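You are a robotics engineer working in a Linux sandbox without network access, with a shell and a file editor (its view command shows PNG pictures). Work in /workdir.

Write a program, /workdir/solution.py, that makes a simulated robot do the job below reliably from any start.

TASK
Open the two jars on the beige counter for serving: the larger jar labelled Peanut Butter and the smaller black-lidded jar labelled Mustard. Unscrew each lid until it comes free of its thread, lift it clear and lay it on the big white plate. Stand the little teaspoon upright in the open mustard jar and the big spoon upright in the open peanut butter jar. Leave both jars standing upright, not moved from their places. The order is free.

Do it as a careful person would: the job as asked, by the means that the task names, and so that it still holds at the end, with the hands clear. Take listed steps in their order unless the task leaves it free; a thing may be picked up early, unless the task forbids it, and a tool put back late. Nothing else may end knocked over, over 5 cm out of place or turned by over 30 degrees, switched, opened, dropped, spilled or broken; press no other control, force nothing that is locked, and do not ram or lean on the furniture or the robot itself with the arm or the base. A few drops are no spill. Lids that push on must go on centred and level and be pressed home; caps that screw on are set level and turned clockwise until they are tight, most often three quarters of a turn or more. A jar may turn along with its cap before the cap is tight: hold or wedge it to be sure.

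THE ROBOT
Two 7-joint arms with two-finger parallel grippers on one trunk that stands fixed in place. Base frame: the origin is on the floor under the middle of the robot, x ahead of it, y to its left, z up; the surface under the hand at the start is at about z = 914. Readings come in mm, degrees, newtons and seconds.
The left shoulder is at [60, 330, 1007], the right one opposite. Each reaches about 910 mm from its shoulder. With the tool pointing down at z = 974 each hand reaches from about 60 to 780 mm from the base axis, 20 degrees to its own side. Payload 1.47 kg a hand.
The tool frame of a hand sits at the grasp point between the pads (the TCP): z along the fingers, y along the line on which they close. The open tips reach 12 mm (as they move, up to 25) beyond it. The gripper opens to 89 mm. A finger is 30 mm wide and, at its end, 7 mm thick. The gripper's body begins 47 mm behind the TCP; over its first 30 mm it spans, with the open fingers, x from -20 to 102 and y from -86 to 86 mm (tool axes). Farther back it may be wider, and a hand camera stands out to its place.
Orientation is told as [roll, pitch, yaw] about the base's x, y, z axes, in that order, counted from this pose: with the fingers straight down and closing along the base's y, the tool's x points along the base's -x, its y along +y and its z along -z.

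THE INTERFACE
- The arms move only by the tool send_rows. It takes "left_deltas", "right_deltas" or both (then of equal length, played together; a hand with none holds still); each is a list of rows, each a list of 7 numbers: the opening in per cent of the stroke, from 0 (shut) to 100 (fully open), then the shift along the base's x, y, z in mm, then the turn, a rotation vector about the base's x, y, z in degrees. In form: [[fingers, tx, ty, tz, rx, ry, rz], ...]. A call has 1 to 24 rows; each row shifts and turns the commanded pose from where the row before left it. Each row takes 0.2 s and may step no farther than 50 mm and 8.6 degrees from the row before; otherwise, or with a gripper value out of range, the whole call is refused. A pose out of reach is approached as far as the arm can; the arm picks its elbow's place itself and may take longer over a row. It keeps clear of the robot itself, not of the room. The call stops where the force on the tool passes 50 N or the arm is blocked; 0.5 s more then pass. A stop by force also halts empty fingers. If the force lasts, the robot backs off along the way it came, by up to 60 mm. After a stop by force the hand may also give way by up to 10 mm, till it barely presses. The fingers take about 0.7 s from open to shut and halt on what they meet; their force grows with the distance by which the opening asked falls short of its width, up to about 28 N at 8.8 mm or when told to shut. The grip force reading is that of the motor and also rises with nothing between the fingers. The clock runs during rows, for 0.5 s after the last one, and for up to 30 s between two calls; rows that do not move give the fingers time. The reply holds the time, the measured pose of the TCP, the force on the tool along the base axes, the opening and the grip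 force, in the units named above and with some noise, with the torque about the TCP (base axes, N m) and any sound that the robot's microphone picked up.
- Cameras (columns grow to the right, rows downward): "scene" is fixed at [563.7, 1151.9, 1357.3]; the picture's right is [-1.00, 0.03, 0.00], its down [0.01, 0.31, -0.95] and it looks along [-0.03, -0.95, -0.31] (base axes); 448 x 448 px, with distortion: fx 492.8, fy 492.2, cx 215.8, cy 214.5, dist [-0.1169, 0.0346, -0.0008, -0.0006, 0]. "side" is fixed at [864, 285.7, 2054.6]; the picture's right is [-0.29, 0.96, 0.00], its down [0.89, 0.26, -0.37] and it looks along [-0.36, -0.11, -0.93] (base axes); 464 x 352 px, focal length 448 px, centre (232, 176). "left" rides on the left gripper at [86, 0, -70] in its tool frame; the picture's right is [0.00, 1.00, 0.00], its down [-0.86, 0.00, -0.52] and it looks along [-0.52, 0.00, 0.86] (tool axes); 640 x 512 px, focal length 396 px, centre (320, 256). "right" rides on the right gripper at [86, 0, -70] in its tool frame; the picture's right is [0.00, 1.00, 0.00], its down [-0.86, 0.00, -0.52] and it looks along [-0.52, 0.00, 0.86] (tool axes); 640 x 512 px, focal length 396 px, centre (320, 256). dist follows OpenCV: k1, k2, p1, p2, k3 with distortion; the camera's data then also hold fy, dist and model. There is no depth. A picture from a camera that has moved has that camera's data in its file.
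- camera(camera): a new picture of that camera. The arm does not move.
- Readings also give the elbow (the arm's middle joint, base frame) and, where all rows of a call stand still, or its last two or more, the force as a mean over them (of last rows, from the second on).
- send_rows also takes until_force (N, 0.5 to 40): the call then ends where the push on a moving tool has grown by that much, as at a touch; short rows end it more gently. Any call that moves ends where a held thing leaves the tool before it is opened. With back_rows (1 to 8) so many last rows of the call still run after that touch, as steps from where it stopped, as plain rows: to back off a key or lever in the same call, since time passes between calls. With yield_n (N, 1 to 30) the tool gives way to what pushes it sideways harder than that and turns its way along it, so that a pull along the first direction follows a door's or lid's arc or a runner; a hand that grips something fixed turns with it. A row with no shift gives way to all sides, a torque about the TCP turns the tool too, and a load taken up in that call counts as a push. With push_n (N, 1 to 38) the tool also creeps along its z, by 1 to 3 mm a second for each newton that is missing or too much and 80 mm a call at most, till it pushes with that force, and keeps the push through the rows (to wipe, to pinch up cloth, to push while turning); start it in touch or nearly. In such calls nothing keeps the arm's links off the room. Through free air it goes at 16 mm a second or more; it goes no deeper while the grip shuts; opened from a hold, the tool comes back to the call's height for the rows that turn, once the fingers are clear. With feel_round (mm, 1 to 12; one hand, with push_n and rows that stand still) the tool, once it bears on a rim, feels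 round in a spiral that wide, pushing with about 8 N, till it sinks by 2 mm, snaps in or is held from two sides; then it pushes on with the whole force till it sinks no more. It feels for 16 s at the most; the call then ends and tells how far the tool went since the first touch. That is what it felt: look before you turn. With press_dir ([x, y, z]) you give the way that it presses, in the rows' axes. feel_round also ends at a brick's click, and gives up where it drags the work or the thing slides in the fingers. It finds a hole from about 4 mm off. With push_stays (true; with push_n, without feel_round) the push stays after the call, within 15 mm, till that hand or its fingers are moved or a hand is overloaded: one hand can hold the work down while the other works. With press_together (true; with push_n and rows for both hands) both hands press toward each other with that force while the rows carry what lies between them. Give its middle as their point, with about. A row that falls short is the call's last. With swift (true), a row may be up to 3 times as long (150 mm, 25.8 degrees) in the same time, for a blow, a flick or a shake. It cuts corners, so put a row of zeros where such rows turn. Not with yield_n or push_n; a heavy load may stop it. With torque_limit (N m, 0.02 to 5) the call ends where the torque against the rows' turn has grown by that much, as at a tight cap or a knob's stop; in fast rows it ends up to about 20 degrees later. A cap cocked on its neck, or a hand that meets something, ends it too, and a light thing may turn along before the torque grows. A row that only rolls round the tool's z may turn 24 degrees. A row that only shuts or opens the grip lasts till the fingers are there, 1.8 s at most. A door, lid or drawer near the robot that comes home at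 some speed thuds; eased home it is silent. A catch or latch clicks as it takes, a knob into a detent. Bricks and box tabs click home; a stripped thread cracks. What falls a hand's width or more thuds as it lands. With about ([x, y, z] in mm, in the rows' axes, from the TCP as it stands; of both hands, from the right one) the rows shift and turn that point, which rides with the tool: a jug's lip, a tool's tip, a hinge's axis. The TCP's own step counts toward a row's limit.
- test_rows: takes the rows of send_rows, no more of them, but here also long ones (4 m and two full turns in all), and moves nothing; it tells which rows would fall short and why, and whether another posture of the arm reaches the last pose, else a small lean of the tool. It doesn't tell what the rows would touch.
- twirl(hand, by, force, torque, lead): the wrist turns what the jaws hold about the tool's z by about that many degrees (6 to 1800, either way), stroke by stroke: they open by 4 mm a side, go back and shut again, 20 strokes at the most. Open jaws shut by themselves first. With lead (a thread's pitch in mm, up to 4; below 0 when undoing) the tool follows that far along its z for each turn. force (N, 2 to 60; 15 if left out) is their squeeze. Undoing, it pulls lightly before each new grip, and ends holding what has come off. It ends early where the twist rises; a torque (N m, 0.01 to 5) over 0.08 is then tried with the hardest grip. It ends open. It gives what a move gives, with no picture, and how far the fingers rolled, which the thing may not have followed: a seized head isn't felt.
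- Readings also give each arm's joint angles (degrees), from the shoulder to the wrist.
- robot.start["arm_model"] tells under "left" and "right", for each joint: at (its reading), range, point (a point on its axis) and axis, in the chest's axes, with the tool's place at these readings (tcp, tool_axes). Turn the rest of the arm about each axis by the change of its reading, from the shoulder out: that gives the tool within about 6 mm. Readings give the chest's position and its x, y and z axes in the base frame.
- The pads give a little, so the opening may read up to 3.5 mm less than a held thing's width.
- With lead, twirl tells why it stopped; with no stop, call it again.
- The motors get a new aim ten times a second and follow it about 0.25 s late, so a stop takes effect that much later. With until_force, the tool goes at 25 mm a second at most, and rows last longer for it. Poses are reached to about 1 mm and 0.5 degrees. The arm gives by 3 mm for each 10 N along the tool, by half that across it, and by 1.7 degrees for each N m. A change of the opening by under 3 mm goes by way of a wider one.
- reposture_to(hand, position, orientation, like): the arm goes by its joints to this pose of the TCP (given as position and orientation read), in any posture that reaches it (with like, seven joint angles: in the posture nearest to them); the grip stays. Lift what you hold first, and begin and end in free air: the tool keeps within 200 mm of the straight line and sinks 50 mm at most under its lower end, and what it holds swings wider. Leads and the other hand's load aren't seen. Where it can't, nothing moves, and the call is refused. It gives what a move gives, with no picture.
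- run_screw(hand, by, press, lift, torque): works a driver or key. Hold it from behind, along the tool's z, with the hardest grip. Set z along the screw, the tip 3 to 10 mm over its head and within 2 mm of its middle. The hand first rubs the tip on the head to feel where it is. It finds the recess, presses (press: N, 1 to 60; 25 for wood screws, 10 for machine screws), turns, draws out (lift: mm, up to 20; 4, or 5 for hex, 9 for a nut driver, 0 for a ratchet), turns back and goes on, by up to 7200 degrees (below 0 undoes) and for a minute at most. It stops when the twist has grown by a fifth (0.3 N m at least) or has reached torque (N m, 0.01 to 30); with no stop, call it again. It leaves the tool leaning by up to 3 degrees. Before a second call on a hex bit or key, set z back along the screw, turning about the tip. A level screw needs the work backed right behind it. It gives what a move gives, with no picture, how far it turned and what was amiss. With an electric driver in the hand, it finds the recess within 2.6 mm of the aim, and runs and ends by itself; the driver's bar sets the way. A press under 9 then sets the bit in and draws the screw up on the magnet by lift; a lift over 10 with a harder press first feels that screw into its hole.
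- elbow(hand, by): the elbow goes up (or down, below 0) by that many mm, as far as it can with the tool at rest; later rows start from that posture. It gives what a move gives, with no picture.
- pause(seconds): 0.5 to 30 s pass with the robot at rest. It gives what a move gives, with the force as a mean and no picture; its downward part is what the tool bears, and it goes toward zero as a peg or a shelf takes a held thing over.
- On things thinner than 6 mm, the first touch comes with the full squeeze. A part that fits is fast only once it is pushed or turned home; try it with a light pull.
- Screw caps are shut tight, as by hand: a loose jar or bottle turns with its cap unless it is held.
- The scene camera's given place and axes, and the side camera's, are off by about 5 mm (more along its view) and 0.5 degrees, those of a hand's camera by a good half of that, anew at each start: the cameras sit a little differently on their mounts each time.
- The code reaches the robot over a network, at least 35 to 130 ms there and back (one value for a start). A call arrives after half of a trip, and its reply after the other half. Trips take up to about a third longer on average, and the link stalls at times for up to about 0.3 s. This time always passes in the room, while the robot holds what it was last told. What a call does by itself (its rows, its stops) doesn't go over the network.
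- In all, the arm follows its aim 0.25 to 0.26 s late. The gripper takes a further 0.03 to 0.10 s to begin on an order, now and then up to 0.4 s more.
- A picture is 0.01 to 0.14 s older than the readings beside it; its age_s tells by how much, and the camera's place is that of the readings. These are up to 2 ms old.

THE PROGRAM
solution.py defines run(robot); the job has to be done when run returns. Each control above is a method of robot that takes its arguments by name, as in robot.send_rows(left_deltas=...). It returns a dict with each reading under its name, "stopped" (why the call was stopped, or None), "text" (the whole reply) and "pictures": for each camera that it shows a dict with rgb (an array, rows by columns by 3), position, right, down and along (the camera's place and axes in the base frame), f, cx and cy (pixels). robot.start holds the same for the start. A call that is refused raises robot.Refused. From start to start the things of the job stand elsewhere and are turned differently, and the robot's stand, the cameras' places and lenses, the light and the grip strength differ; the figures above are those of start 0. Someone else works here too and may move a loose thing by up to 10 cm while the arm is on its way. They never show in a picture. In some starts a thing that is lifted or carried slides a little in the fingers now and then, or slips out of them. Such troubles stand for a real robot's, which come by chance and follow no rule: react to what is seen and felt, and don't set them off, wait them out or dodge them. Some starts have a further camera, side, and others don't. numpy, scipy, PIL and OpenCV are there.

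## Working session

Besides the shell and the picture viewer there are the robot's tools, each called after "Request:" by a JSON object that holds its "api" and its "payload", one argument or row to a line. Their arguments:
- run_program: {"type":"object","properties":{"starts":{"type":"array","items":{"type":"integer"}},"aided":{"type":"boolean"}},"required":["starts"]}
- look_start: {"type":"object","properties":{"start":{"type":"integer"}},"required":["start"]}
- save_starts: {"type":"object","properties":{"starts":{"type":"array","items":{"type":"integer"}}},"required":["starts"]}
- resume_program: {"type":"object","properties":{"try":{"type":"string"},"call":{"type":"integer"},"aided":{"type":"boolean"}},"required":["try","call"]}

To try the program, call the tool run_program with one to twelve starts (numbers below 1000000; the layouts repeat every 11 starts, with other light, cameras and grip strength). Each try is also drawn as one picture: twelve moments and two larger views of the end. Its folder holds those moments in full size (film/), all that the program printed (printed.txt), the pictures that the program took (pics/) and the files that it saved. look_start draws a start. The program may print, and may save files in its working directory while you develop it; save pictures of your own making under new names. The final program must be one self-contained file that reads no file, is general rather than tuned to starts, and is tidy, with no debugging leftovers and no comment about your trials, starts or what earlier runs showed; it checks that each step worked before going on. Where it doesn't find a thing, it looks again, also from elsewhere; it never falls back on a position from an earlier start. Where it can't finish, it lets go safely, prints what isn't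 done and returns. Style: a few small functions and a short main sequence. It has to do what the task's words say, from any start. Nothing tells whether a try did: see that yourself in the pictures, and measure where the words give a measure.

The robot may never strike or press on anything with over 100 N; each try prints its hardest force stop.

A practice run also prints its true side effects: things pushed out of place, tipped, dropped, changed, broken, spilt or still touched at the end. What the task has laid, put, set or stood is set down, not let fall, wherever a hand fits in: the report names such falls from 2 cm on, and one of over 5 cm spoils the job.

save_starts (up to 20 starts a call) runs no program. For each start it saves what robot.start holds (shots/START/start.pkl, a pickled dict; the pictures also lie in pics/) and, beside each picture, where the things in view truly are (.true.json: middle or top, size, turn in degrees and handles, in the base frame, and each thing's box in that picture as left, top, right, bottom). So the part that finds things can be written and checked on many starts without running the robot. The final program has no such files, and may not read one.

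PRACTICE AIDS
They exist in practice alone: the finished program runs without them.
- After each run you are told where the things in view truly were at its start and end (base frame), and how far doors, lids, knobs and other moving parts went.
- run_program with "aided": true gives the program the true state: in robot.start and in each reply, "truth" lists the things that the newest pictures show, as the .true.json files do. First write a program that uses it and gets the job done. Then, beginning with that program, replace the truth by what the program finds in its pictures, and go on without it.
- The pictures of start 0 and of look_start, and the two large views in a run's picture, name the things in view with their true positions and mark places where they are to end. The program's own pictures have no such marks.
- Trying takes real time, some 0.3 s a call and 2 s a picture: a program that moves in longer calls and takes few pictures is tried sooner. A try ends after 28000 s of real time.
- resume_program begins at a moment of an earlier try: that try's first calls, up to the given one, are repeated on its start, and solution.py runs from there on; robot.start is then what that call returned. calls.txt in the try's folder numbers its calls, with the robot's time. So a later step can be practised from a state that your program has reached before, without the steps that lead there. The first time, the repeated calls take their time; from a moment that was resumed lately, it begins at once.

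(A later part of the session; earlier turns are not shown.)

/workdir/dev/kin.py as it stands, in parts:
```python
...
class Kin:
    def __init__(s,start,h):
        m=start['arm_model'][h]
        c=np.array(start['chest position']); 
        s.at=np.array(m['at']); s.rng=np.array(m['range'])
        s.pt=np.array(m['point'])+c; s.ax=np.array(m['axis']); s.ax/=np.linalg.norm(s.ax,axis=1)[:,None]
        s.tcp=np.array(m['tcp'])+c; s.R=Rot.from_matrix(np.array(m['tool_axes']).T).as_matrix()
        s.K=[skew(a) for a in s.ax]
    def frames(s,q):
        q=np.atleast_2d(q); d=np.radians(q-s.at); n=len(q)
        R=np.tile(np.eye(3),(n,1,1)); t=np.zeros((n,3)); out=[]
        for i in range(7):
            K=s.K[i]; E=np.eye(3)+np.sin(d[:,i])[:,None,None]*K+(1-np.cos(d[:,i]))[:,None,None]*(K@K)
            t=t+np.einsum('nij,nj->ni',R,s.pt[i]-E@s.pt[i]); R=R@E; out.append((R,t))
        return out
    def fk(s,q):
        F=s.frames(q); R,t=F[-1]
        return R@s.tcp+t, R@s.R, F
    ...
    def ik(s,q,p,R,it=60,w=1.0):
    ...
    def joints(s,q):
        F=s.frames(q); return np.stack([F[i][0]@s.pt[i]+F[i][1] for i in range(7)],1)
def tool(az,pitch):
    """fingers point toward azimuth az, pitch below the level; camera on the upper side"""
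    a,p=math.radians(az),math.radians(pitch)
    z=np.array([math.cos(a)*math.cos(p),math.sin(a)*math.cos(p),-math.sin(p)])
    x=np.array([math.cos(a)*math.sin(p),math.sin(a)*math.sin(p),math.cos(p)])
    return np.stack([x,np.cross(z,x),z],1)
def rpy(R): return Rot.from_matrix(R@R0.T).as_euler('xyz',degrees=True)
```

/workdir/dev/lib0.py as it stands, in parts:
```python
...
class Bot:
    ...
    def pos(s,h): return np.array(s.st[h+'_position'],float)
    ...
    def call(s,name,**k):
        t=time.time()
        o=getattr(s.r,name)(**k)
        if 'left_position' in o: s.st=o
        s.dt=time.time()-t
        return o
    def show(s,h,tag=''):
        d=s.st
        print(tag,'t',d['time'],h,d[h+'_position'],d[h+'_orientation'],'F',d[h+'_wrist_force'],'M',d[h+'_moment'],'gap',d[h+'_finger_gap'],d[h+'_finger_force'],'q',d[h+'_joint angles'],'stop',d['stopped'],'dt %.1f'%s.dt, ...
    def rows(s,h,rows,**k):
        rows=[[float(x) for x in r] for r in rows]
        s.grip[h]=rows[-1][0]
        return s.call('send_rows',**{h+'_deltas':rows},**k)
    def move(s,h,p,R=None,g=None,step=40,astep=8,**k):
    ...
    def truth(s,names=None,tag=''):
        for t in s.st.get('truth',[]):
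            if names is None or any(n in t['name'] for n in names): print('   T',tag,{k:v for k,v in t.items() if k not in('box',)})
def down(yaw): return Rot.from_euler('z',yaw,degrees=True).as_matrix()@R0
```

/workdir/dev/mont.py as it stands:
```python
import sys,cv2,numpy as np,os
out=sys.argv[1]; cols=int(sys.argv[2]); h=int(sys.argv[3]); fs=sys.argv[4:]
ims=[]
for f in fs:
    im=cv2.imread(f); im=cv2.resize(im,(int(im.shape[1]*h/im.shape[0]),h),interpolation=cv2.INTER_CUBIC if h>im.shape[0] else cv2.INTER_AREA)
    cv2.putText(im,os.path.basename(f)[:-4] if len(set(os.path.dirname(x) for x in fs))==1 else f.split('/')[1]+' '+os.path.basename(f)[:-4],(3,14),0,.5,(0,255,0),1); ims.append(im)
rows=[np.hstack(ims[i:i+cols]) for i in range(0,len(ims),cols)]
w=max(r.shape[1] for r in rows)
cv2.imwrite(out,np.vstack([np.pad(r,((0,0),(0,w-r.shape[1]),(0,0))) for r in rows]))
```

```bash
cd /workdir; cat dev/kin.py dev/lib0.py > solution.py; cat >> solution.py <<'E'
def tr(b): return [(t['name'][:3],t['yaw'],t['centre'],t['tilt']) for t in b.st['truth'] if t['centre'][1]<-100 and t['name'][0] in 'ml']
def run(robot):
    o=robot.pause(seconds=0.5)
    b=Bot(robot); b.st=o
    H,T='right','left'
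    for s in range(10):
        b.rows(T,[[75]+[0]*6]); b.rows(T,[[75,0,0,0,0,0,-20]]*(2 if s==0 else 3)); b.rows(T,[[0]+[0]*6])
        for i in range(2):
            b.rows(T,[[0,0,0,0.1,0,0,10]]*3); print(s,b.st[T+'_position'][2],b.st[T+'_wrist_force'][2],b.st[T+'_moment'][2],b.st[H+'_wrist_force'][2],b.st[H+'_moment'][2],tr(b),b.st['stopped'], b.st['text'].split('chest axes')[1][70:])
        b.rows(T,[[0,0,0,1,0,0,0]]*4,until_force=5);  print('   pull',b.st[T+'_position'][2],b.st[T+'_wrist_force'][2],b.st[H+'_wrist_force'][2],tr(b),b.st['stopped'])
        if not b.st['stopped'] and abs(b.st[T+'_wrist_force'][2])<2: break
        b.move(T,[407,-148,1013.5+0.6*s])
    b.move(T,b.pos(T)+[0,0,40],step=10); b.show(T)
    b.call('camera',camera=H); b.call('camera',camera=T)
    b.move(T,b.pos(T)+[0,100,40],step=30); b.show(T)
    b.call('camera',camera=H); b.call('camera',camera=T); b.truth()
E
```

```text
(no output)
```

Request:
{"api": "resume_program", "payload": {
  "try": "003_start0",
  "call": 43,
  "aided": true
}}

```text
start 0: the program ran to its end; ended at 79 s after 34 calls; force stops 0; side effects: mustard jar is still touched; mustard jar/cap is still touched; picture: runs/005_start0/film.png
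truly, at the start (base frame, mm): peanut butter jar middle [521.0, 149.0, 969.0], turned -130.0 degrees; dinner plate middle [736.0, 91.0, 926.0], turned 0.0 degrees; mustard jar middle [407.0, -148.0, 957.0], turned 129.0 degrees; teaspoon middle [487.0, -46.0, 921.0], turned 21.0 degrees; spoon middle [629.0, 481.0, 923.0], turned 67.0 degrees; lid middle [407.0, -148.0, 997.0], turned 129.0 degrees; lid middle [521.0, 149.0, 1017.0], turned -130.0 degrees
truly, at the end (base frame, mm): peanut butter jar middle [521.0, 149.0, 969.0], turned -130.0 degrees; dinner plate middle [736.0, 91.0, 926.0], turned 0.0 degrees; mustard jar middle [407.0, -147.0, 959.0], turned 129.0 degrees; teaspoon middle [487.0, -46.0, 921.0], turned 21.0 degrees; spoon middle [629.0, 481.0, 923.0], turned 67.0 degrees; lid middle [406.0, -47.0, 1087.0], turned 49.0 degrees; lid middle [521.0, 149.0, 1017.0], turned -130.0 degrees; salt shaker middle [682.0, -200.0, 958.0], turned -90.0 degrees
 row's line, as far along as the tool got
2 1015.5 0.7 -0.06 -3.6 0.04 [('mus', 129.0, [407.0, -148.0, 958.0], 0), ('lid', -42.0, [407.0, -148.0, 1000.0], 0)] None 
2 1015.7 1.0 -0.01 -4.9 0.01 [('mus', 129.0, [407.0, -148.0, 958.0], 0), ('lid', -12.0, [407.0, -148.0, 1001.0], 0)] None 
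   pull 1016.9 -1.4 -1.9 [('mus', 129.0, [407.0, -147.0, 959.0], 0), ('lid', -11.0, [407.0, -148.0, 1002.0], 1)] stopped in row 4 (left hand): the force on the tool changed by as much as was asked; the commanded pose now lies on the row's line, as far along as the tool got
3 1014.7 1.0 -0.01 -3.2 0.02 [('mus', 129.0, [407.0, -148.0, 959.0], 0), ('lid', 19.0, [407.0, -148.0, 1002.0], 0)] None 
3 1015.2 -0.5 0.04 -3.1 0.01 [('mus', 129.0, [407.0, -147.0, 959.0], 0), ('lid', 49.0, [406.0, -148.0, 1002.0], 0)] None 
   pull 1019.0 0.5 -3.6 [('mus', 129.0, [407.0, -147.0, 959.0], 0), ('lid', 49.0, [406.0, -147.0, 1006.0], 0)] None
 t 76.9 left [406.6, -146.8, 1058.3] [-0.1, 0.2, -50.0] F [0.3, 0.0, 0.2] M [0.02, 0.0, -0.03] gap 49.8 27.2 q [77.4, 27.1, -34.0, 70.0, 14.9, 87.3, 175.6] stop None dt 2.9
 t 78.6 left [406.5, -47.4, 1100.2] [-0.1, 0.1, -50.0] F [0.1, -0.2, -0.8] M [-0.01, 0.0, 0.0] gap 49.8 28.1 q [80.1, 9.1, -36.5, 85.9, 5.5, 86.9, 173.5] stop None dt 2.5
   T  {'name': 'peanut butter jar', 'centre': [521.0, 149.0, 969.0], 'size': [78.0, 78.0, 110.0], 'yaw': -130.0, 'tilt': 0, 'foot_top_z': [914.0, 1024.0]}
   T  {'name': 'dinner plate', 'centre': [736.0, 91.0, 926.0], 'size': [270.0, 266.0, 25.0], 'yaw': 0.0, 'tilt': 0, 'foot_top_z': [914.0, 939.0]}
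   T  {'name': 'mustard jar', 'centre': [407.0, -147.0, 959.0], 'size': [60.0, 60.0, 86.0], 'yaw': 129.0, 'tilt': 0, 'foot_top_z': [916.0, 1002.0]}
   T  {'name': 'teaspoon', 'centre': [487.0, -46.0, 921.0], 'size': [140.0, 29.0, 14.0], 'yaw': 21.0, 'tilt': 0, 'foot_top_z': [914.0, 928.0], 'handles': [[469.0, -53.0, 921.0]]}
   T  {'name': 'spoon', 'centre': [629.0, 481.0, 923.0], 'size': [189.0, 39.0, 18.0], 'yaw': 67.0, 'tilt': 0, 'foot_top_z': [914.0, 932.0], 'handles': [[619.0, 457.0, 922.0]]}
   T  {'name': 'lid', 'centre': [406.0, -47.0, 1087.0], 'size': [51.0, 51.0, 13.0], 'yaw': 49.0, 'tilt': 0, 'foot_top_z': [1080.0, 1094.0]}
   T  {'name': 'lid', 'centre': [521.0, 149.0, 1017.0], 'size': [74.0, 73.0, 20.0], 'yaw': -130.0, 'tilt': 0, 'foot_top_z': [1007.0, 1027.0]}
   T  {'name': 'salt shaker', 'centre': [682.0, -200.0, 958.0], 'size': [42.0, 42.0, 88.0], 'yaw': -90.0, 'tilt': 0, 'foot_top_z': [914.0, 1002.0]}
```

```bash
cd /workdir; d=$(ls -d runs/* | tail -1); cut -c1-200 $d/printed.txt | head -24;  python3 dev/mont.py dev/a.png 2 480 $(ls $d/pics/*.png | tail -4)
```

```text
0 1012.9 0.3 -0.06 0.3 0.06 [('mus', 129.0, [407.0, -148.0, 957.0], 0), ('lid', -162.0, [407.0, -148.0, 998.0], 0)] None 
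0 1013.3 0.0 -0.01 -0.1 0.0 [('mus', 129.0, [407.0, -148.0, 957.0], 0), ('lid', -131.0, [407.0, -148.0, 998.0], 0)] None 
   pull 1014.3 -3.0 -0.6 [('mus', 129.0, [407.0, -148.0, 958.0], 0), ('lid', -131.0, [407.0, -148.0, 999.0], 0)] stopped in row 4 (left hand): the force on the tool changed by as much as was asked; th
1 1013.7 0.0 -0.1 -3.3 0.06 [('mus', 129.0, [407.0, -148.0, 958.0], 0), ('lid', -102.0, [407.0, -148.0, 999.0], 0)] None 
1 1013.8 0.1 -0.03 -2.9 0.03 [('mus', 129.0, [407.0, -148.0, 958.0], 0), ('lid', -71.0, [407.0, -148.0, 1000.0], 0)] None 
   pull 1014.7 -2.9 -0.2 [('mus', 129.0, [407.0, -148.0, 959.0], 0), ('lid', -72.0, [407.0, -148.0, 1000.0], 0)] stopped in row 4 (left hand): the force on the tool changed by as much as was asked; th
2 1015.5 0.7 -0.06 -3.6 0.04 [('mus', 129.0, [407.0, -148.0, 958.0], 0), ('lid', -42.0, [407.0, -148.0, 1000.0], 0)] None 
2 1015.7 1.0 -0.01 -4.9 0.01 [('mus', 129.0, [407.0, -148.0, 958.0], 0), ('lid', -12.0, [407.0, -148.0, 1001.0], 0)] None 
   pull 1016.9 -1.4 -1.9 [('mus', 129.0, [407.0, -147.0, 959.0], 0), ('lid', -11.0, [407.0, -148.0, 1002.0], 1)] stopped in row 4 (left hand): the force on the tool changed by as much as was asked; th
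3 1014.7 1.0 -0.01 -3.2 0.02 [('mus', 129.0, [407.0, -148.0, 959.0], 0), ('lid', 19.0, [407.0, -148.0, 1002.0], 0)] None 
3 1015.2 -0.5 0.04 -3.1 0.01 [('mus', 129.0, [407.0, -147.0, 959.0], 0), ('lid', 49.0, [406.0, -148.0, 1002.0], 0)] None 
   pull 1019.0 0.5 -3.6 [('mus', 129.0, [407.0, -147.0, 959.0], 0), ('lid', 49.0, [406.0, -147.0, 1006.0], 0)] None
 t 76.9 left [406.6, -146.8, 1058.3] [-0.1, 0.2, -50.0] F [0.3, 0.0, 0.2] M [0.02, 0.0, -0.03] gap 49.8 27.2 q [77.4, 27.1, -34.0, 70.0, 14.9, 87.3, 175.6] stop None dt 2.9
 t 78.6 left [406.5, -47.4, 1100.2] [-0.1, 0.1, -50.0] F [0.1, -0.2, -0.8] M [-0.01, 0.0, 0.0] gap 49.8 28.1 q [80.1, 9.1, -36.5, 85.9, 5.5, 86.9, 173.5] stop None dt 2.5
   T  {'name': 'peanut butter jar', 'centre': [521.0, 149.0, 969.0], 'size': [78.0, 78.0, 110.0], 'yaw': -130.0, 'tilt': 0, 'foot_top_z': [914.0, 1024.0]}
   T  {'name': 'dinner plate', 'centre': [736.0, 91.0, 926.0], 'size': [270.0, 266.0, 25.0], 'yaw': 0.0, 'tilt': 0, 'foot_top_z': [914.0, 939.0]}
   T  {'name': 'mustard jar', 'centre': [407.0, -147.0, 959.0], 'size': [60.0, 60.0, 86.0], 'yaw': 129.0, 'tilt': 0, 'foot_top_z': [916.0, 1002.0]}
   T  {'name': 'teaspoon', 'centre': [487.0, -46.0, 921.0], 'size': [140.0, 29.0, 14.0], 'yaw': 21.0, 'tilt': 0, 'foot_top_z': [914.0, 928.0], 'handles': [[469.0, -53.0, 921.0]]}
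   T  {'name': 'spoon', 'centre': [629.0, 481.0, 923.0], 'size': [189.0, 39.0, 18.0], 'yaw': 67.0, 'tilt': 0, 'foot_top_z': [914.0, 932.0], 'handles': [[619.0, 457.0, 922.0]]}
   T  {'name': 'lid', 'centre': [406.0, -47.0, 1087.0], 'size': [51.0, 51.0, 13.0], 'yaw': 49.0, 'tilt': 0, 'foot_top_z': [1080.0, 1094.0]}
   T  {'name': 'lid', 'centre': [521.0, 149.0, 1017.0], 'size': [74.0, 73.0, 20.0], 'yaw': -130.0, 'tilt': 0, 'foot_top_z': [1007.0, 1027.0]}
   T  {'name': 'salt shaker', 'centre': [682.0, -200.0, 958.0], 'size': [42.0, 42.0, 88.0], 'yaw': -90.0, 'tilt': 0, 'foot_top_z': [914.0, 1002.0]}
```

View /workdir/dev/a.png

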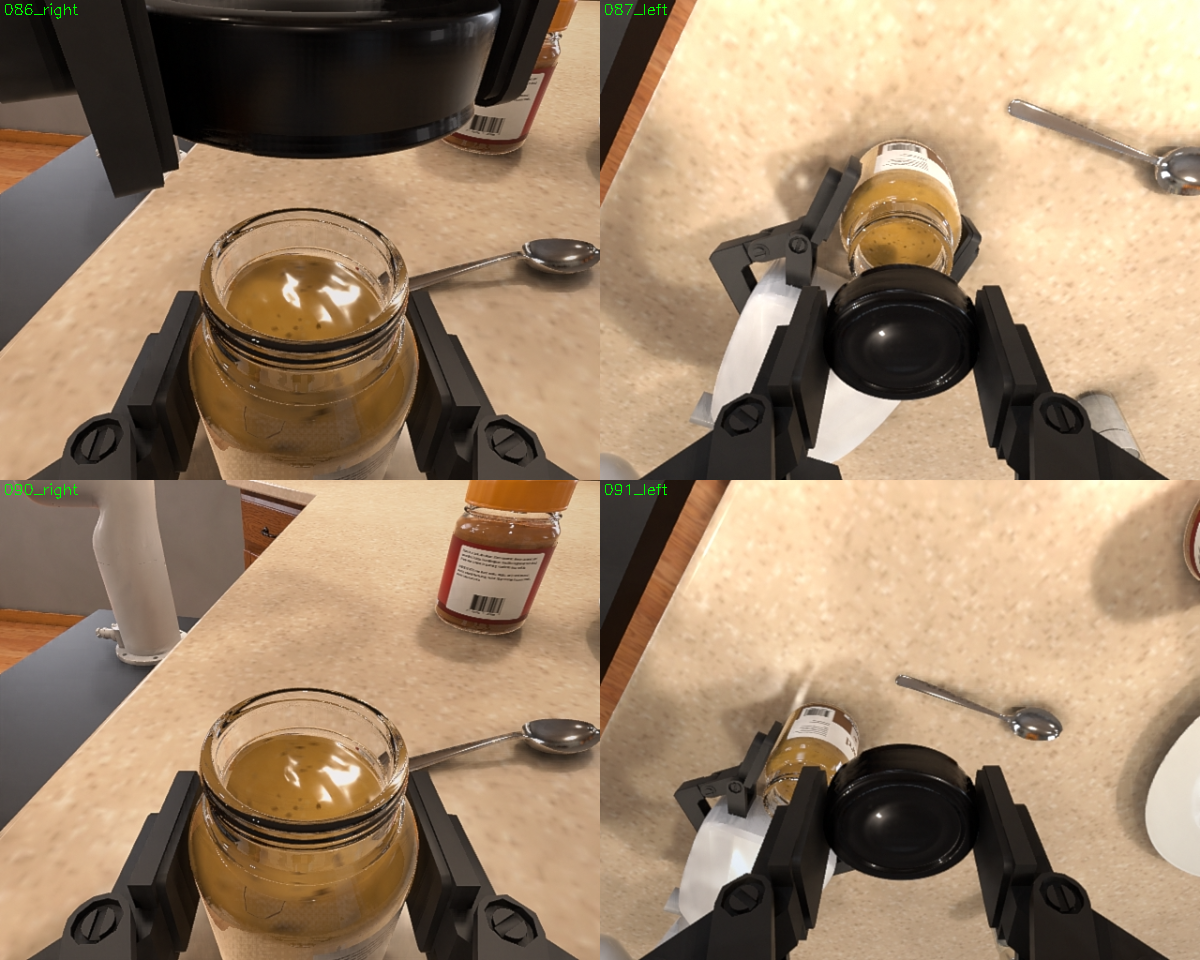

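```bash
cd /workdir; tail -2 runs/005_start0/calls.txt; cat >> dev/lib0.py <<'E'
def settle(b,h,p,R):
    b.move(h,p,R); b.rows(h,[[b.grip[h]]+[0]*6]*2); b.move(h,p,R)
def repost(b,K,h,p,R,n=200):
    k=K[h]; rng=np.random.default_rng(0); q0=np.array(b.st[h+'_joint angles'])
    q,e=k.ik(np.vstack([q0,rng.uniform(k.rng[:,0],k.rng[:,1],(n,7))]),np.array(p,float),R); q=q[e<1]
    J=k.joints(q); c=-J[:,3,2]-J[:,4,2]+0.2*np.abs(q-q0)[:,:5].sum(1)+0.3*np.abs(q[:,[0,2]]).sum(1)+3*np.maximum(0,np.abs(q)[:,[0,2,4,6]]-150).sum(1)
    q=q[np.argmin(c)]; print('like',q.round())
    b.call('reposture_to',hand=h,position=[float(x) for x in p],orientation=rpy(R).tolist(),like=q.tolist()); b.show(h,'rep')
def U(az): return np.array([np.cos(np.radians(az)),np.sin(np.radians(az)),0])
def T(b,n): return [(t['name'][:3],t['centre'],t['yaw'],t['tilt'],t['foot_top_z']) for t in b.st['truth'] if t['name'].startswith(n)]
E
cat dev/kin.py dev/lib0.py > solution.py; cat >> solution.py <<'E'
def run(robot):
    import pickle
    o=robot.pause(seconds=0.5)
    b=Bot(robot); b.st=o
    K={h:Kin(ST0,h) for h in('left','right')}
    L,R='left','right'
    b.move(L,[690,110,1100],down(0),step=30); b.show(L)
    b.move(L,[690,110,965],step=30); b.show(L)
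    b.move(L,[690,110,930],step=2,until_force=3); b.show(L,'touch')
    b.rows(L,[[80]+[0]*6]); b.move(L,[690,110,1050]); b.call('camera',camera=L); print(T(b,'lid'))
    b.move(L,[450,350,1200])
    b.rows(R,[[100]+[0]*6]); b.move(R,b.pos(R)-60*U(100)); b.move(R,b.pos(R)+[0,0,160]); print(T(b,'mus'))
    # side views of the spoons
    repost(b,K,L,np.array([629,481,1100])-130*U(-23),tool(-23,8))
    b.move(L,np.array([629,481,965])-170*U(-23),tool(-23,3),step=25); b.call('camera',camera=L)
    b.move(L,np.array([629,481,1100])-170*U(-23),step=25)
    repost(b,K,L,np.array([629,481,1050])+40*U(-23),tool(-23,120)); b.call('camera',camera=L)
    repost(b,K,L,np.array([487,-46,1100])-130*U(-69)+60*U(201),tool(-69,25)); b.call('camera',camera=L)
    repost(b,K,L,[450,350,1200],down(0))
    c=np.array([487,-46,914.]); g=c-38*U(21)
    Rg=tool(201,110)
    repost(b,K,R,g+[0,0,180],Rg); b.call('camera',camera=R); print(T(b,'tea'))
E
python3 - <<'E'
import pickle
d=pickle.load(open('/workdir/shots/0/start.pkl','rb'))
s='ST0='+repr({k:d[k] for k in('arm_model','chest position')})+'\n'
open('/workdir/dev/lib0.py','a').write(s); open('/workdir/solution.py','a').write(s)
E
```

```text
76 78.7 s camera
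77 78.8 s camera
```

Request:
{"api": "resume_program", "payload": {
  "try": "005_start0",
  "call": 75,
  "aided": true
}}

```text
start 0: the program crashed; ended at 96 s after 12 calls; force stops 0; side effects: none; picture: runs/006_start0/film.png
truly, at the start (base frame, mm): peanut butter jar middle [521.0, 149.0, 969.0], turned -130.0 degrees; dinner plate middle [736.0, 91.0, 926.0], turned 0.0 degrees; mustard jar middle [407.0, -148.0, 957.0], turned 129.0 degrees; teaspoon middle [487.0, -46.0, 921.0], turned 21.0 degrees; spoon middle [629.0, 481.0, 923.0], turned 67.0 degrees; lid middle [407.0, -148.0, 997.0], turned 129.0 degrees; lid middle [521.0, 149.0, 1017.0], turned -130.0 degrees
truly, at the end (base frame, mm): peanut butter jar middle [521.0, 149.0, 969.0], turned -130.0 degrees; dinner plate middle [736.0, 91.0, 926.0], turned 0.0 degrees; mustard jar middle [407.0, -147.0, 957.0], turned 129.0 degrees; teaspoon middle [487.0, -46.0, 921.0], turned 21.0 degrees; spoon middle [629.0, 481.0, 923.0], turned 67.0 degrees; lid middle [521.0, 149.0, 1017.0], turned -130.0 degrees; salt shaker middle [682.0, -200.0, 958.0], turned -90.0 degrees; lid middle [691.0, 111.0, 927.0], turned 89.0 degrees
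 t 81.9 left [628.8, 75.9, 1098.8] [0.3, -0.1, -10.5] F [-0.2, -0.1, -0.3] M [-0.01, -0.02, 0.03] gap 50.1 27.8 q [43.6, 62.3, -108.9, 32.3, 89.3, 123.0, 175.8] stop None dt 5.5
 t 83.7 left [688.7, 110.3, 965.1] [0.1, -0.1, -10.4] F [0.1, -0.1, 0.5] M [0.05, -0.01, 0.0] gap 50.1 28.1 q [47.5, 76.7, -106.3, 50.1, 89.8, 110.8, 165.0] stop None dt 2.9
touch t 86.8 left [691.4, 110.2, 943.1] [0.2, -0.1, -10.4] F [-0.3, -0.7, 0.7] M [0.0, 0.02, -0.03] gap 50.1 27.5 q [48.5, 79.6, -107.3, 52.6, 91.9, 109.9, 164.2] stop stopped in row 13 (left hand): the force on the tool changed by as much as was asked; the commanded pose now lies on the row's line, as far along as the tool got dt 4.9
[('lid', [691.0, 111.0, 927.0], 89.0, 0, [920.0, 933.0]), ('lid', [521.0, 149.0, 1017.0], -130.0, 0, [1007.0, 1027.0])]
[('mus', [407.0, -147.0, 957.0], 129.0, 0, [914.0, 1000.0])]
like [  -3.  -18.  -41.  137.   87.   59. -124.]
Traceback (most recent call last):
  File "solution.py", line 107, in run
    repost(b,K,L,np.array([629,481,1100])-130*U(-23),tool(-23,8))
    ~~~~~~^^^^^^^^^^^^^^^^^^^^^^^^^^^^^^^^^^^^^^^^^^^^^^^^^^^^^^^
  File "solution.py", line 91, in repost
    b.call('reposture_to',hand=h,position=[float(x) for x in p],orientation=rpy(R).tolist(),like=q.tolist()); b.show(h,'rep')
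    ~~~~~~^^^^^^^^^^^^^^^^^^^^^^^^^^^^^^^^^^^^^^^^^^^^^^^^^^^^^^^^^^^^^^^^^^^^^^^^^^^^^^^^^^^^^^^^^^^^^^^^^^
  File "solution.py", line 59, in call
    o=getattr(s.r,name)(**k)
Refused: it found no way there; nothing moved
```

```bash
cd /workdir; d=$(ls -d runs/* | tail -1); tail -1 $d/calls.txt;  python3 dev/mont.py dev/a.png 3 512 $(ls $d/pics/*.png | tail -5)
```

```text
86 95.2 s send_rows
```

View /workdir/dev/a.png

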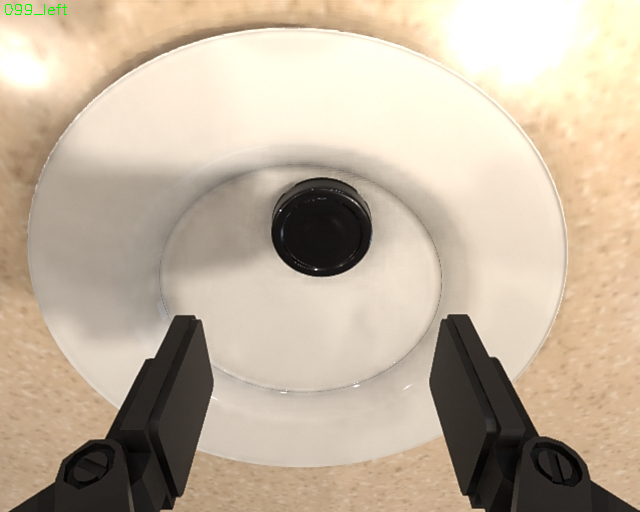

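```bash
cd /workdir; cat dev/kin.py dev/lib0.py > solution.py; cat >> solution.py <<'E'
def goq(b,K,h,q):
    p,R,_=K[h].fk(np.array(q,float))
    try:
        b.call('reposture_to',hand=h,position=p[0].tolist(),orientation=rpy(R[0]).tolist(),like=[float(x) for x in q]); b.show(h,'goq '+str(np.round(q)))
    except Exception as e: print('refused',q,e)
def run(robot):
    import pickle
    b=Bot(robot)
    K={h:Kin(robot.start,h) for h in('left','right')}
    L,R='left','right'; log=[]
    def snap(c):
        o=robot.camera(camera=c); log.append((c,o['pictures'][c],{h:b.st[h+'_joint angles'] for h in(L,R)}))
    goq(b,K,R,[0,0,0,90,0,90,-170])
    def look(p,az,pitch):
        k=K[L]; rng=np.random.default_rng(0); q0=np.array(b.st[L+'_joint angles'])
        q,e=k.ik(np.vstack([q0,rng.uniform(k.rng[:,0],k.rng[:,1],(200,7))]),np.array(p,float),tool(az,pitch)); q=q[e<1]
        c=np.abs(q-q0).sum(1)-K[L].joints(q)[:,3,2]; q=q[np.argmin(c)]
        for f in(.34,.67,1): goq(b,K,L,q0+(q-q0)*f)
        snap(L)
    look([270,150,1230],-90,-31)
    goq(b,K,R,[0,0,0,90,90,90,-170]); snap(L); snap('scene'); snap('side')
    goq(b,K,R,[0,0,0,90,0,90,-90]); snap(L)
    goq(b,K,R,[90,0,0,90,0,90,-90]) if 0 else None
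    look([400,50,1200],-90,-31)
    goq(b,K,R,[0,0,0,90,0,90,0]); snap(L)
    goq(b,K,R,[0,0,0,90,-90,90,0]); snap(L)
    look([300,200,1250],-90,-31)
    goq(b,K,R,[0,0,0,90,0,90,0]); goq(b,K,R,[0,0,-50,90,0,90,0]); snap(L); snap('side')
    look([300,400,1250],-90,-31)
    goq(b,K,R,[0,0,0,90,0,90,0]);goq(b,K,R,[45,0,0,90,0,90,0]);goq(b,K,R,[90,0,0,90,0,90,0]); snap(L); snap('scene')
    pickle.dump(log,open('armviews.pkl','wb'))
E
```

```text
(no output)
```

Request:
{"api": "run_program", "payload": {
  "starts": [0]
}}

```text
start 0: the program ran to its end; ended at 38 s after 36 calls; force stops 0; side effects: none; picture: runs/007_start0/film.png
truly, at the start (base frame, mm): peanut butter jar middle [521.0, 149.0, 969.0], turned -130.0 degrees; dinner plate middle [736.0, 91.0, 926.0], turned 0.0 degrees; mustard jar middle [407.0, -148.0, 957.0], turned 129.0 degrees; teaspoon middle [487.0, -46.0, 921.0], turned 21.0 degrees; spoon middle [629.0, 481.0, 923.0], turned 67.0 degrees; lid middle [407.0, -148.0, 997.0], turned 129.0 degrees; lid middle [521.0, 149.0, 1017.0], turned -130.0 degrees
truly, at the end (base frame, mm): peanut butter jar middle [521.0, 149.0, 969.0], turned -130.0 degrees; dinner plate middle [736.0, 91.0, 926.0], turned 0.0 degrees; mustard jar middle [407.0, -148.0, 957.0], turned 129.0 degrees; teaspoon middle [487.0, -46.0, 921.0], turned 21.0 degrees; spoon middle [629.0, 481.0, 923.0], turned 67.0 degrees; lid middle [521.0, 149.0, 1017.0], turned -130.0 degrees
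truly, parts that move: towel drawer slides from 0 (shut) to 380 (open) mm: 0 at the start, 0 to 0 on the way, 0 at the end; utensil drawer slides from 0 (shut) to 380 (open) mm: 0 at the start, 0 to 0 on the way, 0 at the end
378.1] [89.9, 0.0, 179.9] F [-1.1, 0.9, 0.1] M [0.0, -0.02, -0.04] gap 88.9 0.1 q [3.6, 0.1, -3.6, 89.7, -89.9, 90.1, -0.2] stop None dt 2.1
goq [  11.  -21.  -14.  151.  111.  109. -127.] t 20.5 left [377.1, 118.2, 1228.7] [-179.6, 57.3, -89.2] F [1.1, 0.0, -0.4] M [0.0, -0.02, 0.05] gap 89.0 0.0 q [10.7, -21.2, -13.7, 151.5, 110.8, 108.9, -127.0] stop None dt 1.2
goq [  -1.  -29.  -14.  156.  105.  114. -120.] t 21.5 left [341.8, 168.2, 1244.8] [-179.6, 57.3, -89.2] F [-0.1, -0.1, 1.2] M [0.02, -0.02, 0.03] gap 89.0 0.1 q [-0.9, -29.7, -13.8, 156.1, 105.2, 114.4, -119.7] stop None dt 1.1
goq [ -12.  -38.  -14.  160.   99.  120. -113.] t 22.5 left [299.9, 199.7, 1249.7] [179.5, 58.8, -90.4] F [-0.7, 0.2, -0.5] M [0.02, 0.01, 0.03] gap 89.0 0.1 q [-10.5, -38.3, -15.4, 160.5, 99.1, 118.9, -112.5] stop None dt 0.9
goq [ 0  0  0 90  0 90  0] t 25.1 right [530.8, -329.6, 1130.3] [0.2, 0.2, -179.9] F [-0.4, 0.1, 0.4] M [0.0, -0.01, 0.04] gap 88.9 0.1 q [3.3, -0.2, -3.1, 90.4, -0.2, 89.6, 0.0] stop None dt 2.5
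goq [  0   0 -50  90   0  90   0] t 27.6 right [363.4, -690.1, 1130.5] [0.0, 0.2, 130.0] F [-1.0, -0.2, -0.5] M [0.04, -0.04, 0.01] gap 88.9 0.1 q [-22.0, -0.3, -27.8, 90.4, -0.1, 89.7, 0.2] stop None dt 2.6
goq [ -12.  -27.  -25.  151.   93.  130. -113.] t 29.0 left [309.9, 268.9, 1265.5] [-176.7, 56.9, -87.7] F [-0.4, 0.6, 0.0] M [-0.03, 0.03, -0.02] gap 89.0 0.0 q [-11.8, -27.8, -25.1, 151.4, 92.7, 129.3, -112.8] stop None dt 1.2
goq [ -13.  -17.  -34.  142.   87.  140. -114.] t 30.0 left [311.4, 337.2, 1261.9] [-175.9, 57.3, -86.7] F [0.0, 1.0, 0.2] M [0.01, -0.02, 0.0] gap 89.0 0.0 q [-13.4, -17.1, -34.2, 142.3, 86.4, 139.7, -113.7] stop None dt 1.0
goq [ -15.   -7.  -44.  134.   80.  150. -114.] t 31.0 left [299.7, 400.7, 1250.6] [179.6, 59.1, -90.1] F [0.0, 0.2, -0.5] M [-0.05, -0.03, -0.01] gap 89.0 0.0 q [-16.5, -7.0, -42.2, 133.7, 80.6, 150.0, -113.9] stop None dt 1.1
goq [ 0  0  0 90  0 90  0] t 33.2 right [530.4, -331.4, 1130.5] [-0.1, -0.1, -180.0] F [0.4, -0.1, 0.2] M [0.0, -0.02, 0.0] gap 88.9 0.0 q [2.5, 0.0, -2.8, 90.0, 0.1, 90.1, -0.3] stop None dt 1.9
goq [45  0  0 90  0 90  0] t 34.9 right [391.7, 2.6, 1130.9] [0.2, -0.2, -135.0] F [-0.6, 0.4, -0.5] M [-0.07, 0.03, 0.04] gap 88.9 0.0 q [24.9, -0.1, 20.2, 90.1, -0.1, 90.2, 0.1] stop None dt 1.6
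goq [90  0  0 90  0 90  0] t 37.7 right [60.8, 141.2, 1130.4] [-0.1, 0.0, -90.2] F [0.5, -1.3, 0.7] M [-0.02, -0.02, -0.02] gap 88.9 0.0 q [47.0, 0.0, 42.9, 90.0, 0.1, 90.0, 0.0] stop None dt 2.6
```

```bash
cd /workdir; ls . runs/007_start0; cat > dev/body.py <<'E'
import numpy as np
# capsules: (link, a, b, radius), right arm stretched straight up, from the shoulder
LINKS=[(0,(0,0,-267),(0,0,0),58),(0,(0,-10,0),(0,60,0),52),
(1,(0,65,0),(0,55,90),48),(1,(0,55,90),(0,0,170),48),
(2,(0,0,190),(52,0,293),48),(2,(52,10,293),(52,-50,293),46),
(3,(52,-60,293),(0,-55,340),42),(3,(0,-55,340),(-25,0,440),42),
(4,(-25,0,460),(-25,55,570),38),(4,(-25,55,570),(-25,60,635),36),
(5,(-25,30,635),(-25,-10,635),40),(5,(-25,0,635),(-101,0,635),40),(5,(-101,0,620),(-101,0,700),40),
(6,(-101,0,730),(-101,0,770),40)]
E
cat > dev/ov.py <<'E'
import pickle,sys,glob,cv2; sys.path.insert(0,'dev')
from kin import *
from body import *
st=pickle.load(open('shots/0/start.pkl','rb')); K={h:Kin(st,h) for h in('left','right')}
def spheres(h,q):
    k=K[h]; F0=k.frames(np.zeros(7)); F=k.frames(np.array(q,float)); out=[]
    for l,a,b,r in LINKS:
        for f in np.linspace(0,1,2+int(np.linalg.norm(np.subtract(a,b))/15)):
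            p=(np.array(a)*(1-f)+np.array(b)*f)*[1,1 if h=='right' else -1,1]+k.pt[0]
            p=F0[l][0][0].T@(p-F0[l][1][0]); out.append([*(F[l][0][0]@p+F[l][1][0]),r])
    return np.array(out)
def proj(c,P):
    d=P-c['position']; z=d@c['along']; x=d@c['right']/z; y=d@c['down']/z
    if 'dist' in c:
        r=np.minimum(x*x+y*y,1); s=1+c['dist'][0]*r+c['dist'][1]*r*r; x=x*s; y=y*s
    return c['cx']+c['f']*x,c['cy']+c['f']*y,z
def draw(c,qs,skip=None):
    im=c['rgb'][...,::-1].copy(); s=600/im.shape[0]; im=cv2.resize(im,None,fx=s,fy=s,interpolation=cv2.INTER_CUBIC)
    for h in qs:
        if h==skip: continue
        S=spheres(h,qs[h]); m=np.zeros(im.shape[:2],np.uint8)
        for sp in S:
            d=sp[:3]-c['position']; d/=np.linalg.norm(d); e1=np.cross(d,[0.1,0.2,1]); e1/=np.linalg.norm(e1); e2=np.cross(d,e1)
            a=np.linspace(0,6.28,24)[:,None]; u,v,z=proj(c,sp[:3]+sp[3]*(np.cos(a)*e1+np.sin(a)*e2))
            if z.min()>30: cv2.fillPoly(m,[(np.stack([u+.5,v+.5],1)*s).astype(np.int32)],255)
        cv2.drawContours(im,cv2.findContours(m,cv2.RETR_LIST,cv2.CHAIN_APPROX_NONE)[0],-1,(0,255,0) if h=='right' else (255,0,255),1)
    return im
if __name__=='__main__':
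    log=pickle.load(open(glob.glob('runs/007*/armviews.pkl')[0] if glob.glob('runs/007*/armviews.pkl') else 'armviews.pkl','rb'))
    ims=[draw(p,q,c) for c,p,q in log]
    ims=[ims[i] for i in(0,1,5,3,8,9)]
    rows=[np.hstack(ims[i:i+3]) for i in range(0,len(ims),3)]; w=max(r.shape[1] for r in rows)
    cv2.imwrite('dev/a.png',np.vstack([np.pad(r,((0,0),(0,w-r.shape[1]),(0,0))) for r in rows]))
E
python3 dev/ov.py
```

```text
.:
dev
pics
runs
shots
solution.py
start0

runs/007_start0:
armviews.pkl
calls.txt
film
film.png
pics
printed.txt
solution.py
```

View /workdir/dev/a.png

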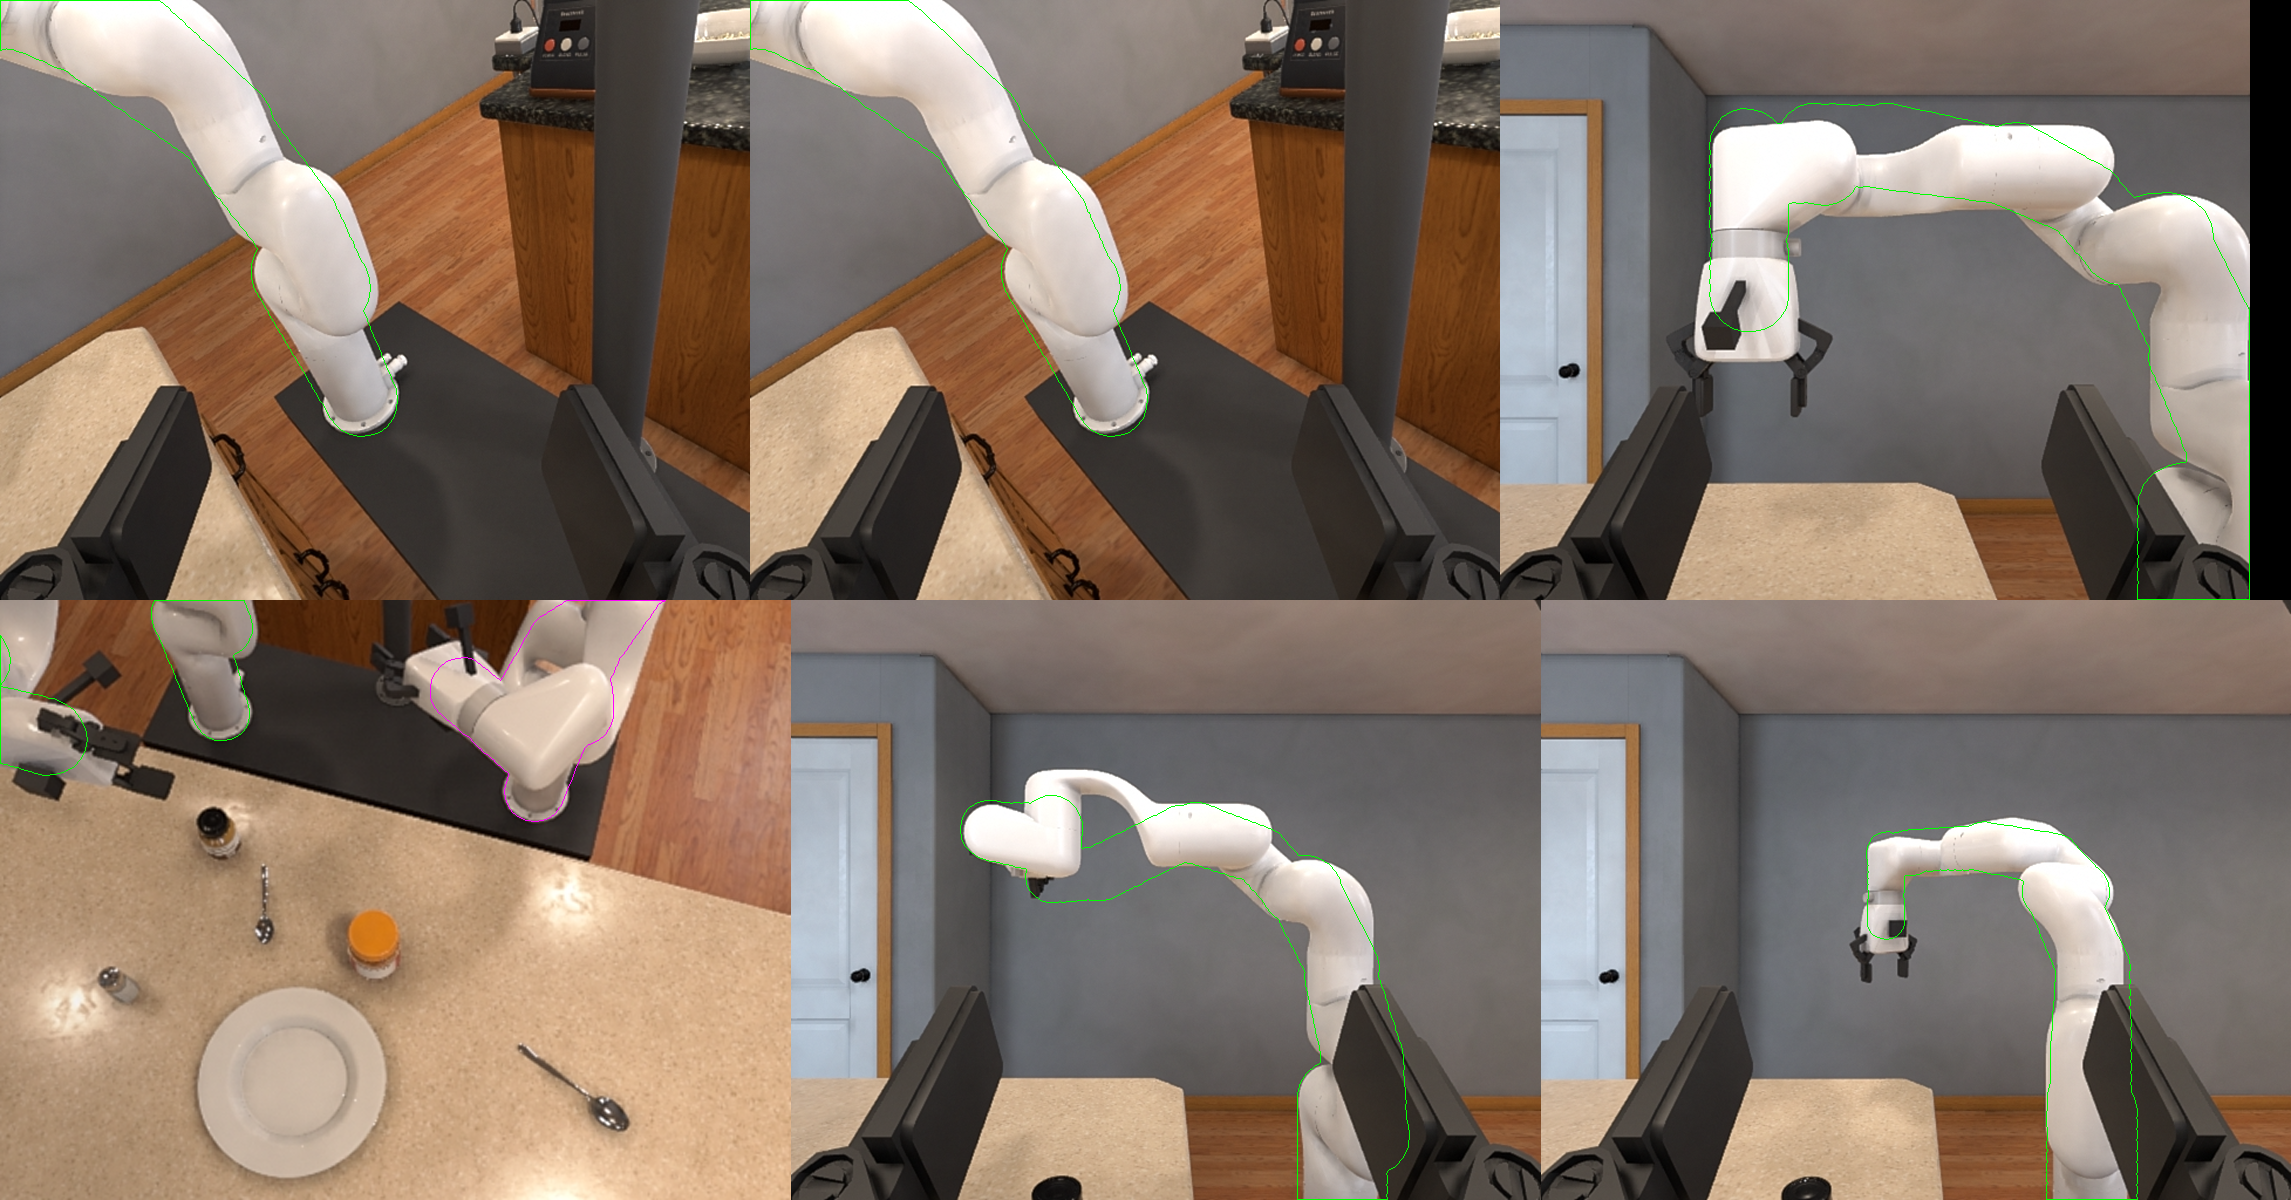

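```bash
cd /workdir; cat > dev/body.py <<'E'
import numpy as np
# capsules: (link, a, b, radius), right arm stretched straight up, from the shoulder
LINKS=[(0,(0,0,-267),(0,0,0),56),(0,(0,-15,0),(0,80,0),52),
(1,(0,85,0),(0,75,90),46),(1,(0,75,90),(0,0,160),48),
(2,(0,0,190),(0,0,250),48),(2,(0,0,250),(52,0,293),48),(2,(52,10,293),(52,-65,293),48),
(3,(52,-70,293),(-20,-60,360),42),(3,(-20,-60,360),(-25,0,410),44),
(4,(-25,0,410),(-25,0,495),44),(4,(-25,-20,500),(-25,-75,570),32),(4,(-25,-75,570),(-25,-80,640),34),
(5,(-25,-70,635),(-25,20,635),42),(5,(-25,0,645),(-101,0,635),42),(5,(-101,0,630),(-101,0,700),42),
(6,(-101,0,730),(-101,0,770),42)]
E
cat > dev/ov2.py <<'E'
import sys; sys.path.insert(0,'dev')
from ov import *
log=pickle.load(open(glob.glob('runs/007*/armviews.pkl')[0],'rb'))
ims=[draw(log[i][1],log[i][2],log[i][0]) for i in (5,8,0)]
for s,c in((5,'side'),(2,'side'),(8,'side'),(11,'side'),(3,'side'),(6,'side')):
    d=pickle.load(open(f'shots/{s}/start.pkl','rb')); ims.append(draw(d['pictures'][c],{h:d[h+'_joint angles'] for h in K}))
rows=[np.hstack(ims[i:i+3]) for i in range(0,len(ims),3)]; w=max(r.shape[1] for r in rows)
cv2.imwrite('dev/a.png',cv2.resize(np.vstack([np.pad(r,((0,0),(0,w-r.shape[1]),(0,0))) for r in rows]),None,fx=.75,fy=.75,interpolation=cv2.INTER_AREA))
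E
python3 dev/ov2.py
```

```text
(no output)
```

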